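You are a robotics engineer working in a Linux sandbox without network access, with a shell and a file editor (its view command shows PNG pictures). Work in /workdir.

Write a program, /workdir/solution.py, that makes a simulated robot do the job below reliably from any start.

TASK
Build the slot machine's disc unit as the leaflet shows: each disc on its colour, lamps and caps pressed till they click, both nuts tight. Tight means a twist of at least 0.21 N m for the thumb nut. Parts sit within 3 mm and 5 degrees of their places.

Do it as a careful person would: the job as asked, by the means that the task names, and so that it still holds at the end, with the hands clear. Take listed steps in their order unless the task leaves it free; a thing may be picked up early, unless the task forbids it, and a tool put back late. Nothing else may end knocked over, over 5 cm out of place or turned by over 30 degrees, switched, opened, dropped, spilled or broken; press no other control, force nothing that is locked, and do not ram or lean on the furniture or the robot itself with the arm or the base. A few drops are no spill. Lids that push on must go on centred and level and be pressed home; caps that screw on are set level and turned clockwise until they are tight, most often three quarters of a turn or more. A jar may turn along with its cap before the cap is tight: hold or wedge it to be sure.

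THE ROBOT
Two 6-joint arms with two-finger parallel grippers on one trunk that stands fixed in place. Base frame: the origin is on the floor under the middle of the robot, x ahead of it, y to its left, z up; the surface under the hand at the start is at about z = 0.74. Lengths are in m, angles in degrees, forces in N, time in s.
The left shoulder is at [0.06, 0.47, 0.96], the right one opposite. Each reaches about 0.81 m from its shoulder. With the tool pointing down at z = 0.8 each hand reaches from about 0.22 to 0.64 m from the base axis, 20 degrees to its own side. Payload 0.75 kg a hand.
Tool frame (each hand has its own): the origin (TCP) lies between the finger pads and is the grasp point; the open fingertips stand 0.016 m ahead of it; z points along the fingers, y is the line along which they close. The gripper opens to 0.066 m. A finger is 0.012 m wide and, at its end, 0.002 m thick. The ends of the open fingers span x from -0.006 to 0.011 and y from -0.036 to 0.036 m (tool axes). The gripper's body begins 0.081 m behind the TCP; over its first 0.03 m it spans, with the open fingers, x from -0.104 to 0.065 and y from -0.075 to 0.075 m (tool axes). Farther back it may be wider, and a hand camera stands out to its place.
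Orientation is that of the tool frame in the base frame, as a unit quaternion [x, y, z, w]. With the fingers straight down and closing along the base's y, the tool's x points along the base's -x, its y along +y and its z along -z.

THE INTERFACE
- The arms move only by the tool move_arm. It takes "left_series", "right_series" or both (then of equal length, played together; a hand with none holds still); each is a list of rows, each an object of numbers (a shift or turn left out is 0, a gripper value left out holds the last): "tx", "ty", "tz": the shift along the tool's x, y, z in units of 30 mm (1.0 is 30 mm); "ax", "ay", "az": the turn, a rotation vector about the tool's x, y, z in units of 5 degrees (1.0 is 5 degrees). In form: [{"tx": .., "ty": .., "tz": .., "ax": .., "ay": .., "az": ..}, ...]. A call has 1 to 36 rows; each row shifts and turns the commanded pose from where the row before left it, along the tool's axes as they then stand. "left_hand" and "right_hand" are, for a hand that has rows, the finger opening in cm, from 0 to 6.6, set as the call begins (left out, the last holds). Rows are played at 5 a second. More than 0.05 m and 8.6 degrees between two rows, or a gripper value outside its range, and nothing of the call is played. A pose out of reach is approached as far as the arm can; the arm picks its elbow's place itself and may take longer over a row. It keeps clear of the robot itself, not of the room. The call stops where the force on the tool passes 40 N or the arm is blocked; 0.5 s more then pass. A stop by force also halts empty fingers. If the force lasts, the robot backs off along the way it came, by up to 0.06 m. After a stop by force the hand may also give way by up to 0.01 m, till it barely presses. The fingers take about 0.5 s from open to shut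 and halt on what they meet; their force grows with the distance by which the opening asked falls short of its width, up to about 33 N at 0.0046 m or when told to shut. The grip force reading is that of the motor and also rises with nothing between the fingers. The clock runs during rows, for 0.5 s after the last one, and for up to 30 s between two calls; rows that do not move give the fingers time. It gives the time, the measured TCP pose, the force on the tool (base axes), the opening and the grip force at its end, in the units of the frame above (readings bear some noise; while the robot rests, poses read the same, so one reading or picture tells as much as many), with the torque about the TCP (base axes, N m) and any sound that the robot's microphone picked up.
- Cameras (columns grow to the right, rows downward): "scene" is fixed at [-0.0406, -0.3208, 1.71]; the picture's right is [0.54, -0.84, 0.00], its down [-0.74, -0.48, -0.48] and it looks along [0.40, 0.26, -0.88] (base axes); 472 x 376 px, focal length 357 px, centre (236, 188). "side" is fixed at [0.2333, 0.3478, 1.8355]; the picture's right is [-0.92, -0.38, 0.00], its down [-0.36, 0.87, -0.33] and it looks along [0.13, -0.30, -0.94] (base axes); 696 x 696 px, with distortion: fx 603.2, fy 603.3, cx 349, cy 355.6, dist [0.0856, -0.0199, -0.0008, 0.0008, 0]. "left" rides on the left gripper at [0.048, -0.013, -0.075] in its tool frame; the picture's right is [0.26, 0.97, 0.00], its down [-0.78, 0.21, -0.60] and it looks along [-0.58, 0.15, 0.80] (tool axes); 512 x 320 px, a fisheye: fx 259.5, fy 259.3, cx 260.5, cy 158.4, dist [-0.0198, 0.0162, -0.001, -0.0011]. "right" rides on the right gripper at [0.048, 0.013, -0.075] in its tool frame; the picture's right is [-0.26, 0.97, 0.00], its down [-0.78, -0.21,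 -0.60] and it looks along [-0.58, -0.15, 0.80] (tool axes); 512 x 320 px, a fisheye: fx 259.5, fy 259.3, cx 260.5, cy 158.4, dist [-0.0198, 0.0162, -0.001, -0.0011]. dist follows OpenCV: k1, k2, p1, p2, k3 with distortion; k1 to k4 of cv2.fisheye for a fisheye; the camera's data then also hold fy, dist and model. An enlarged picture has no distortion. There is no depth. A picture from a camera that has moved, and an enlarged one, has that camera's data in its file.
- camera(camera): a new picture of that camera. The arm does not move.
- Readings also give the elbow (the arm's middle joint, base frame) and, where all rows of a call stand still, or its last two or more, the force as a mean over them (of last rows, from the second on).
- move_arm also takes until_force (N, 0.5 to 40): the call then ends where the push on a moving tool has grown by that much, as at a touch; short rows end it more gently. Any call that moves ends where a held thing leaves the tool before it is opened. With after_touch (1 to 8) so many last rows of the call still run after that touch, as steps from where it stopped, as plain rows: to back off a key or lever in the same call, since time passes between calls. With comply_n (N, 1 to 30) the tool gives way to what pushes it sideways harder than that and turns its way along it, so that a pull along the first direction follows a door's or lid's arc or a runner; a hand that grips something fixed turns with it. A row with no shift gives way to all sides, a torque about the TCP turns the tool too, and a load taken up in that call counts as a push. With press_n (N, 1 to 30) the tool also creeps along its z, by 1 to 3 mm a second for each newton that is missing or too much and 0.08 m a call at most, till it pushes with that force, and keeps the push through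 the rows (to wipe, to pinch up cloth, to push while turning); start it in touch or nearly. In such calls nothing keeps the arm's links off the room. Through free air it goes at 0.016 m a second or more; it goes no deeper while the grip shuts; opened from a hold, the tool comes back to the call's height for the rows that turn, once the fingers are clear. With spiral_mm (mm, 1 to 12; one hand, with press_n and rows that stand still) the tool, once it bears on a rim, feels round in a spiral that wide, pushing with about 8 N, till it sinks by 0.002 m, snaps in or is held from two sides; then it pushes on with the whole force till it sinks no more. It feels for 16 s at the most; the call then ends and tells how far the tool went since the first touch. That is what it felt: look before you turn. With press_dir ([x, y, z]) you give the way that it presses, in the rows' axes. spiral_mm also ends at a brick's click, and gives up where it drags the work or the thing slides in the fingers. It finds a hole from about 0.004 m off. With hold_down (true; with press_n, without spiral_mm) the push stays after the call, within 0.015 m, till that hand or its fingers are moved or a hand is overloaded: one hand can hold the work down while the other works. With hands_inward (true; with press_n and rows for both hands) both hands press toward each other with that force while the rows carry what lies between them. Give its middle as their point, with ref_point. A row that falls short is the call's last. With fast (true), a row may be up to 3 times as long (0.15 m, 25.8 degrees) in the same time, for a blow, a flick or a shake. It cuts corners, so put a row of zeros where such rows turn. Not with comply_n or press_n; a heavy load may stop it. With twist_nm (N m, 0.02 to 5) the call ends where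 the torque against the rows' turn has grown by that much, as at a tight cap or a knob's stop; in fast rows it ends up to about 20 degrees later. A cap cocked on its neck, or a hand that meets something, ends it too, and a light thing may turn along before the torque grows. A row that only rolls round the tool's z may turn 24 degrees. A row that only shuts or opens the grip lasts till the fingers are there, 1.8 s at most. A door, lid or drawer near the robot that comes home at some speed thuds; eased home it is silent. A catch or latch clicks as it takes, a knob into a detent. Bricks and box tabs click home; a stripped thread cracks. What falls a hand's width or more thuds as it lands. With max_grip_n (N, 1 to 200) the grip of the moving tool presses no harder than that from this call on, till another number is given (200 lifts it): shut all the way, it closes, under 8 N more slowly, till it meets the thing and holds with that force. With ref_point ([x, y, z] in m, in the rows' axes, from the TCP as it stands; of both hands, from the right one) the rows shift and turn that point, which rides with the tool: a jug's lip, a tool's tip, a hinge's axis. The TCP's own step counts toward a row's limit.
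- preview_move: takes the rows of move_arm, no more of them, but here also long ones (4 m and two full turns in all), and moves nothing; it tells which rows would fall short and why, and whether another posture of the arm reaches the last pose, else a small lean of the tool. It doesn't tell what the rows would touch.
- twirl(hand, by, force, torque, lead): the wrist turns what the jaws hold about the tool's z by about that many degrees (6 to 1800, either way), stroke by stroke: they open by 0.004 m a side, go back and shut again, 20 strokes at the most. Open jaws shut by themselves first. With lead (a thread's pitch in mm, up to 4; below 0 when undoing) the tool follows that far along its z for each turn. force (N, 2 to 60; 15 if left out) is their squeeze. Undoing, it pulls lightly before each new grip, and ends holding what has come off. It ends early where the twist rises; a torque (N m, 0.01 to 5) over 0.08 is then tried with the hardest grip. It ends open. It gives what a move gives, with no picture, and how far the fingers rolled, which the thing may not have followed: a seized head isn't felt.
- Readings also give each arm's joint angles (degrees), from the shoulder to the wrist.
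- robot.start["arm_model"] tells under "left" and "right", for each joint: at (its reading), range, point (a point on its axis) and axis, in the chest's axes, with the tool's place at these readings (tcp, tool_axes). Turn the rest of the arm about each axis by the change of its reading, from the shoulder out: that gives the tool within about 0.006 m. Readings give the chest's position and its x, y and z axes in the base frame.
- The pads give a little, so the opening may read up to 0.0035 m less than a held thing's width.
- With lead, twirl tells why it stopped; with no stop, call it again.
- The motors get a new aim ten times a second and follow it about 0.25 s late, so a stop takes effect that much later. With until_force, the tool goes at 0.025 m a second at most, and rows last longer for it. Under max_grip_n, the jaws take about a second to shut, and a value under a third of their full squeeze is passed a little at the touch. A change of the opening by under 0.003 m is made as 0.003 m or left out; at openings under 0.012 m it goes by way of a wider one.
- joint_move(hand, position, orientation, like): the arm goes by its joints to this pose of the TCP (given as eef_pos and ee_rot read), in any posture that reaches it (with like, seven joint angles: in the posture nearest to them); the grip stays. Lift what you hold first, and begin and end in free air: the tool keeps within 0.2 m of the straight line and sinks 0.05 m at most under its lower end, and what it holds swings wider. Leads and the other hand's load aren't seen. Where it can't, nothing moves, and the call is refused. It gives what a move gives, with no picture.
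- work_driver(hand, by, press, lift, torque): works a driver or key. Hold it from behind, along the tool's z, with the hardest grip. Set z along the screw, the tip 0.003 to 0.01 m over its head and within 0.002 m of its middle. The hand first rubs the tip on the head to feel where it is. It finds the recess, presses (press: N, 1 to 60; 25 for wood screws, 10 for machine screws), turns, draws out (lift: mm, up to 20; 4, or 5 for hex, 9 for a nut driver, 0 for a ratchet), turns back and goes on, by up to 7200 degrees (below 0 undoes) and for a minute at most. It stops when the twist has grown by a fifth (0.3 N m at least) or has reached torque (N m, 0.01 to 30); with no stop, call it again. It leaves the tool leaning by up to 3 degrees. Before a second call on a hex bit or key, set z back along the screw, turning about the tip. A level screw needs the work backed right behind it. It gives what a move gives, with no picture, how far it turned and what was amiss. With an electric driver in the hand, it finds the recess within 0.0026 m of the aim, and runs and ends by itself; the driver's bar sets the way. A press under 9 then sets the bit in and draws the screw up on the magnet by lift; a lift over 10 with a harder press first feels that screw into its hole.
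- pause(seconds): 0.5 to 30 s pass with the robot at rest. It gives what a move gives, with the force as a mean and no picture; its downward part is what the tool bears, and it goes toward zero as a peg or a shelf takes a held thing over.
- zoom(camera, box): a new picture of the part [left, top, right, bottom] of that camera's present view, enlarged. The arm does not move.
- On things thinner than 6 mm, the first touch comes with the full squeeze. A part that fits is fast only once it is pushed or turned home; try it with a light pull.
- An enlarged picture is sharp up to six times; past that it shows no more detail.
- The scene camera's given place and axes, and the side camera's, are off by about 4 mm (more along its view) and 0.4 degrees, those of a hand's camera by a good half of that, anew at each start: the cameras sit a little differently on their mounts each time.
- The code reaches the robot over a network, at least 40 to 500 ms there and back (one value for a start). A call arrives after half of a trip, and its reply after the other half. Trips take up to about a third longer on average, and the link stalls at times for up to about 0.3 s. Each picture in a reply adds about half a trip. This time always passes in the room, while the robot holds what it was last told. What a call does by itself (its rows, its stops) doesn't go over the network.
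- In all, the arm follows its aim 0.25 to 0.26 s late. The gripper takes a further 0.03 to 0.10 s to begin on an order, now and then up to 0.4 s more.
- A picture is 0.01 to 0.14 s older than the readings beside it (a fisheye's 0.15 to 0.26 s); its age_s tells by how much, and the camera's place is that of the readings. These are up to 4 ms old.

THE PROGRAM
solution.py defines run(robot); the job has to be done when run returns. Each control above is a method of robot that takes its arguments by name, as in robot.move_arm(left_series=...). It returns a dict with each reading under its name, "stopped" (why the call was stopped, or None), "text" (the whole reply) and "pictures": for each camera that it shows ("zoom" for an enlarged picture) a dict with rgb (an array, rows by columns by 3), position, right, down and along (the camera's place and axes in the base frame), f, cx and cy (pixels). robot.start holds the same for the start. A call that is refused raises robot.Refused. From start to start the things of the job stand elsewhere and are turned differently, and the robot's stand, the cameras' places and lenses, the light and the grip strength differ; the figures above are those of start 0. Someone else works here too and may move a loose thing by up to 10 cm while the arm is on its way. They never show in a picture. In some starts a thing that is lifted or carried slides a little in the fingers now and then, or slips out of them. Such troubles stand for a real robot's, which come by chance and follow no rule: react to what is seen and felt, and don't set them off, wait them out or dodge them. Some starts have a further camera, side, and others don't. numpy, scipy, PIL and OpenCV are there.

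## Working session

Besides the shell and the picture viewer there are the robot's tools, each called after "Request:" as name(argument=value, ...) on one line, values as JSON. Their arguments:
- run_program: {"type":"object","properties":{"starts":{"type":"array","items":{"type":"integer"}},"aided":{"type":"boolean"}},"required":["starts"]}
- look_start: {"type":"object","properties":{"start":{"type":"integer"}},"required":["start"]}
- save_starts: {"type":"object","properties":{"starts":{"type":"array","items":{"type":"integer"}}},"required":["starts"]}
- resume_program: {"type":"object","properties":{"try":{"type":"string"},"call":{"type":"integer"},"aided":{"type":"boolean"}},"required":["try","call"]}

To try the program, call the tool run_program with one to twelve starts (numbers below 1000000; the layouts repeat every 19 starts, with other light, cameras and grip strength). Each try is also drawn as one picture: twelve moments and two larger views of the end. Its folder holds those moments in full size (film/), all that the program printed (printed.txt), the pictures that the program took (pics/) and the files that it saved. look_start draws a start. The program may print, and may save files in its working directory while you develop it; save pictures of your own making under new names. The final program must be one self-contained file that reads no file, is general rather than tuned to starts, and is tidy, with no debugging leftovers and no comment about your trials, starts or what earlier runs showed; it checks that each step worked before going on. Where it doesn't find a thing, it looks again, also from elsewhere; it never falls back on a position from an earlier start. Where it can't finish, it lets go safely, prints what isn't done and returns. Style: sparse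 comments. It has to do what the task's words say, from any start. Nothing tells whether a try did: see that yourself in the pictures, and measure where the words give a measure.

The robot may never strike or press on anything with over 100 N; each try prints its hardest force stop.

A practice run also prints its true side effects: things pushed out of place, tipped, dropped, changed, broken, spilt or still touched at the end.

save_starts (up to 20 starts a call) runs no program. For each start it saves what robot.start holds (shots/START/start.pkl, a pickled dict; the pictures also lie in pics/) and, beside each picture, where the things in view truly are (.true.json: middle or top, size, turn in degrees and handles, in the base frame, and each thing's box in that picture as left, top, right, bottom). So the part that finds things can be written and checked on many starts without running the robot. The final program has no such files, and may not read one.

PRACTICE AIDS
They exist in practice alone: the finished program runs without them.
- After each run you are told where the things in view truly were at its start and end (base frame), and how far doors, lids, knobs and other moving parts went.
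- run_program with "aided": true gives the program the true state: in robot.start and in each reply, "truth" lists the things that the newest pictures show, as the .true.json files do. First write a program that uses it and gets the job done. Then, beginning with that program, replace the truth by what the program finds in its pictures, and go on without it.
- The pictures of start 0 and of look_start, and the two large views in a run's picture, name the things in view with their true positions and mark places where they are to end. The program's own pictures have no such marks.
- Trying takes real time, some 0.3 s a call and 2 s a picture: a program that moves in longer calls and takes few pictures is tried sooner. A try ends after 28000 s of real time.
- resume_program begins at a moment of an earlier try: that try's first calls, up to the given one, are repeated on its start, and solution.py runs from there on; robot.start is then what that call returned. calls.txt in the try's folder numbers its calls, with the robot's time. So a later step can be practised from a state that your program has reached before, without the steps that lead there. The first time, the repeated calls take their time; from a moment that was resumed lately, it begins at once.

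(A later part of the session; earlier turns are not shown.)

View /tmp/v2.png

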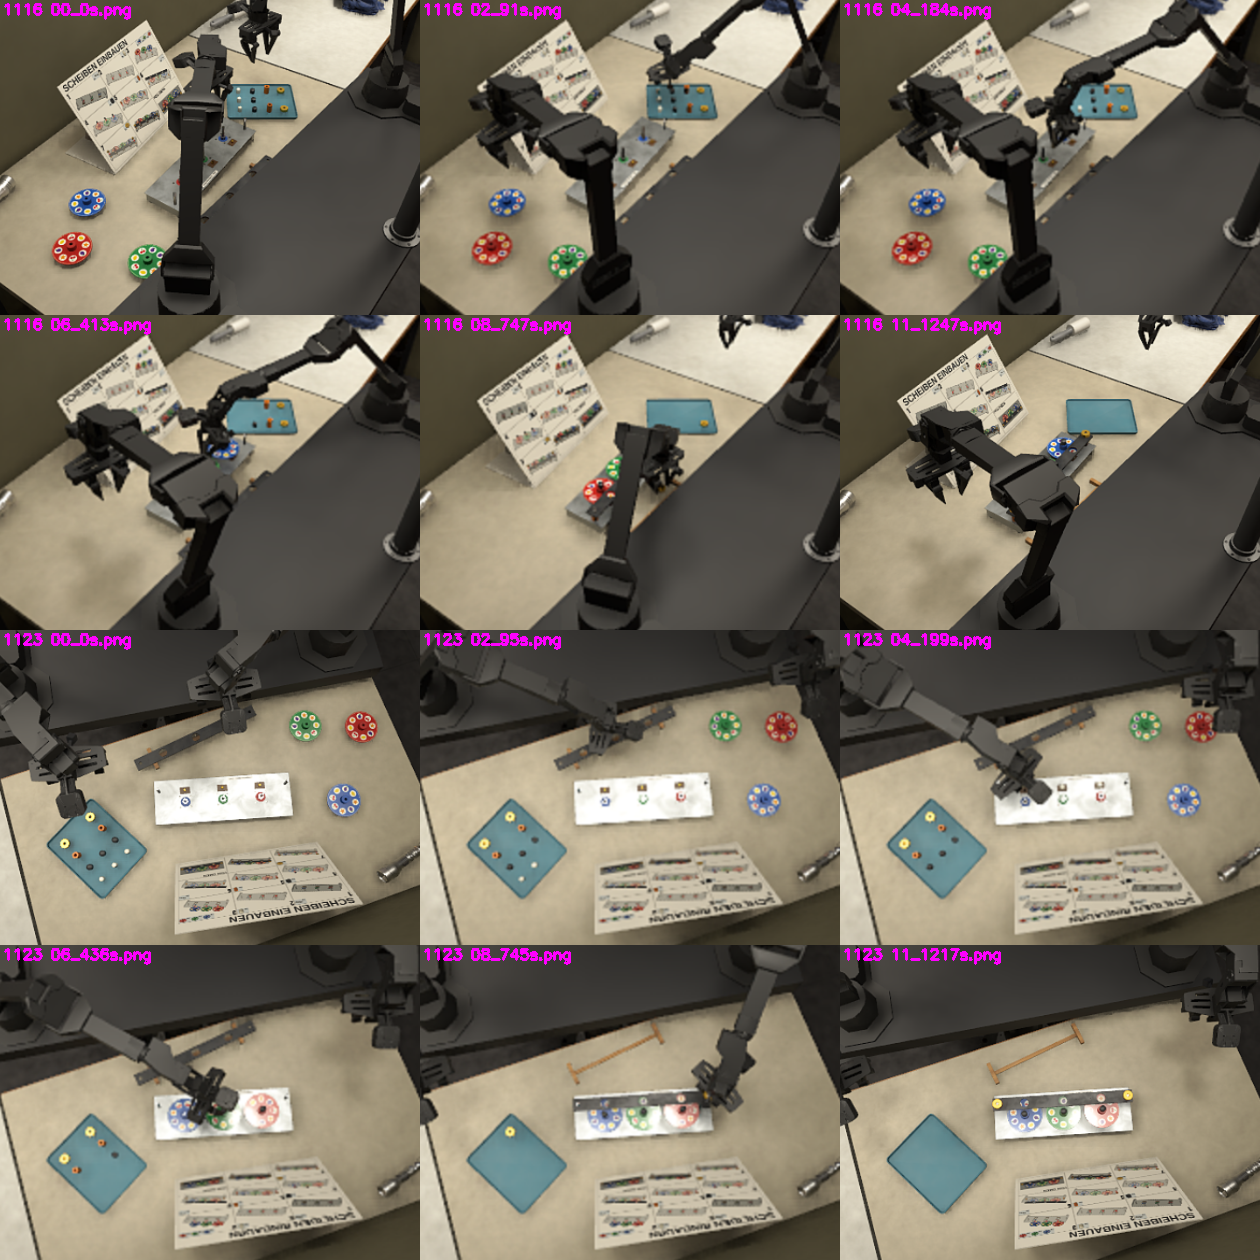

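View /workdir/runs/050_start1121/film.png

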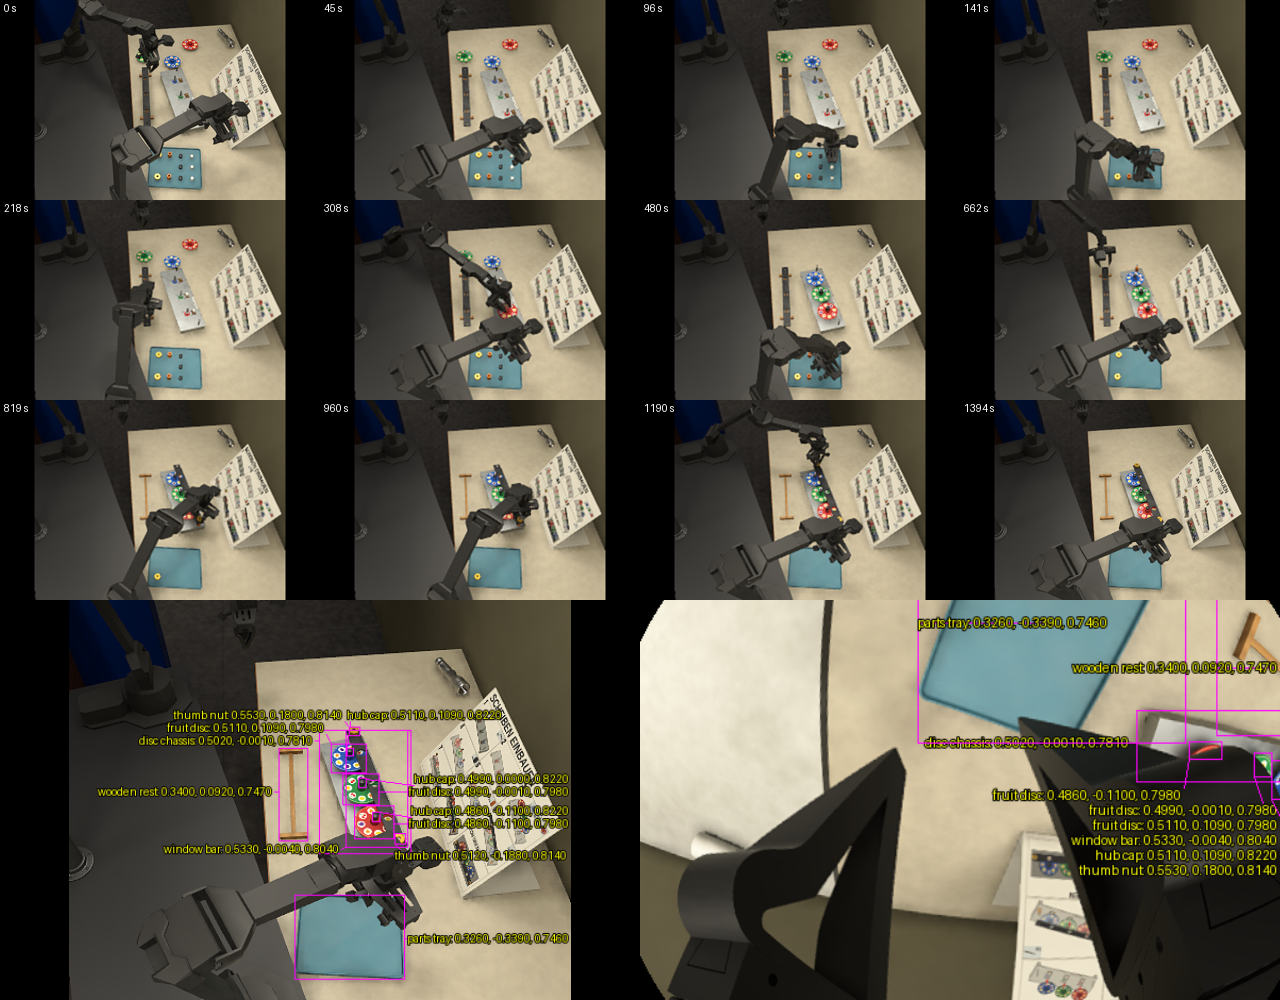

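View /workdir/runs/049_start1106/film.png

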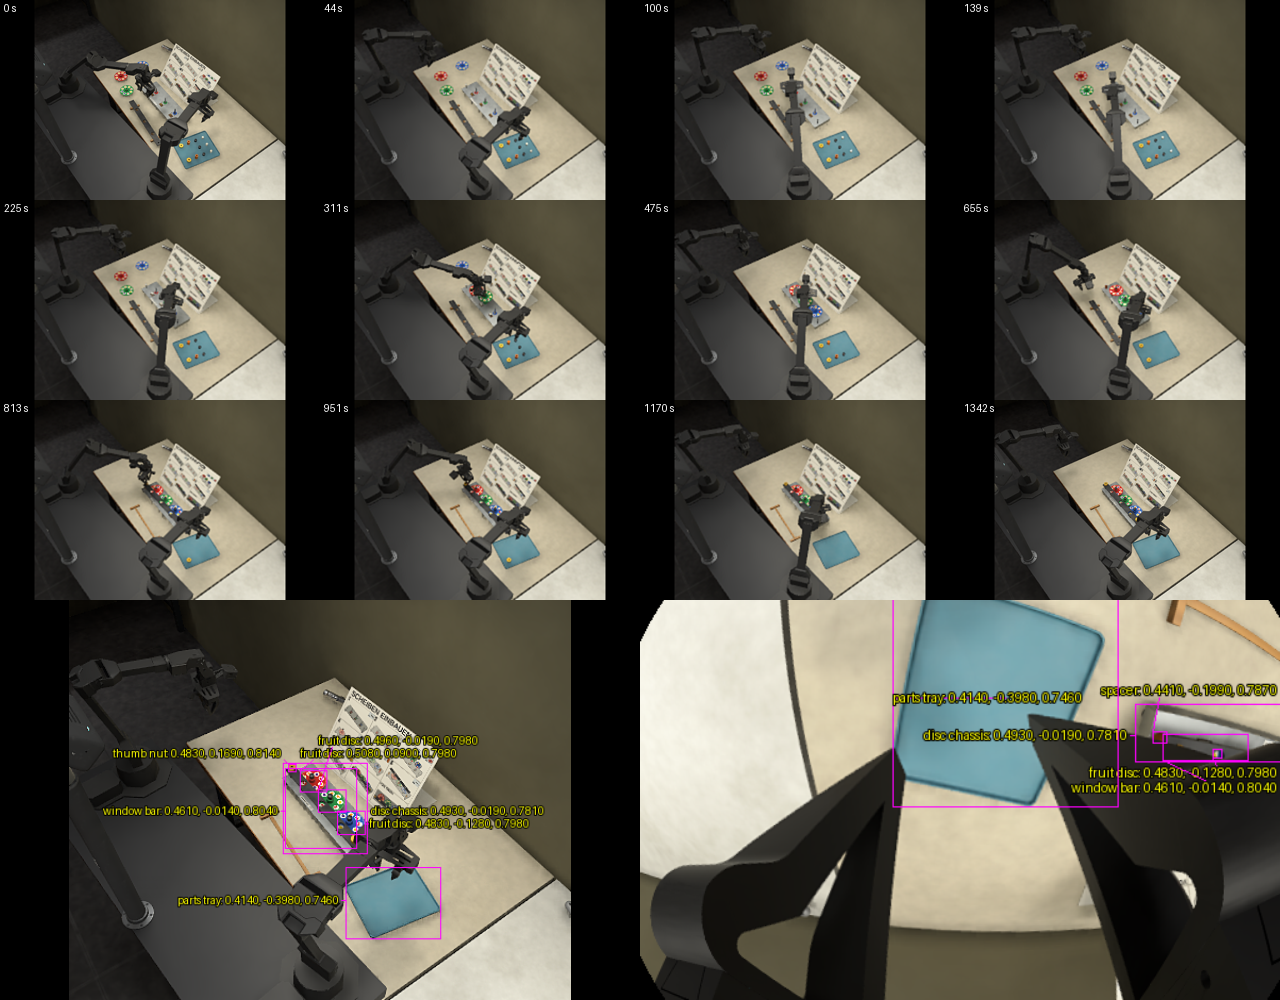

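```bash
cd /workdir && python3 - <<'E'
import glob,cv2,numpy as np
fs=[f'runs/049_start1106/pics/{n}_zoom.png' for n in (166,174,207,211,232,238,245,254,256,261,289,292)]
g=[f for f in sorted(glob.glob('runs/050_start1121/pics/*.png')) if 505<int(f.split('/')[-1][:3])<590]
fs+=[g[i] for i in np.linspace(0,len(g)-1,12).astype(int)]
t=[]
for f in fs:
    c=cv2.resize(cv2.imread(f),(220,220),interpolation=cv2.INTER_AREA); cv2.putText(c,f[14:18]+' '+f.split('/')[-1][:3],(2,14),0,.5,(255,0,255),2); t.append(c)
cv2.imwrite('/tmp/v3.png',np.vstack([np.hstack(t[i:i+6]) for i in range(0,24,6)]))
E
```

```text
(no output)
```

View /tmp/v3.png

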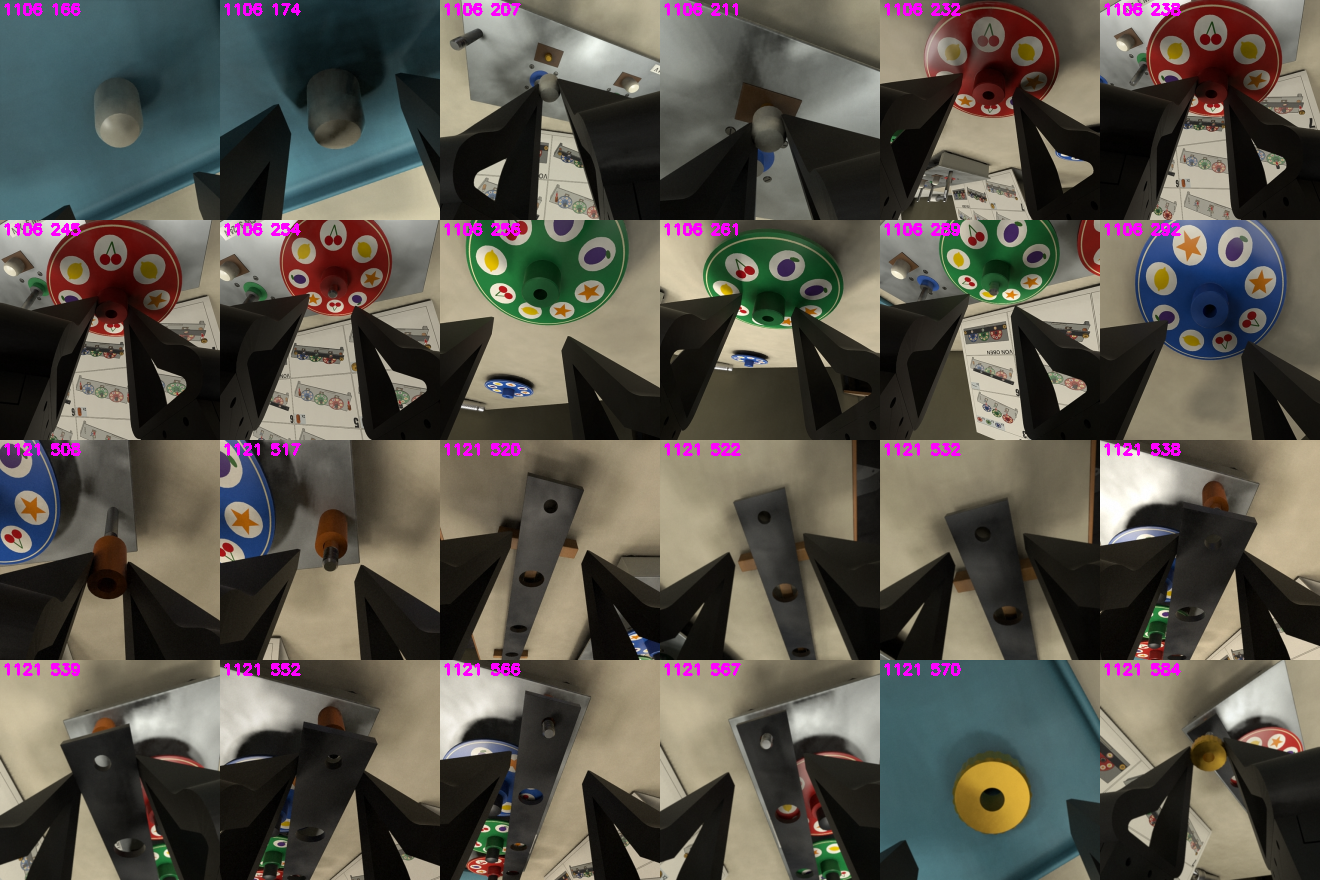

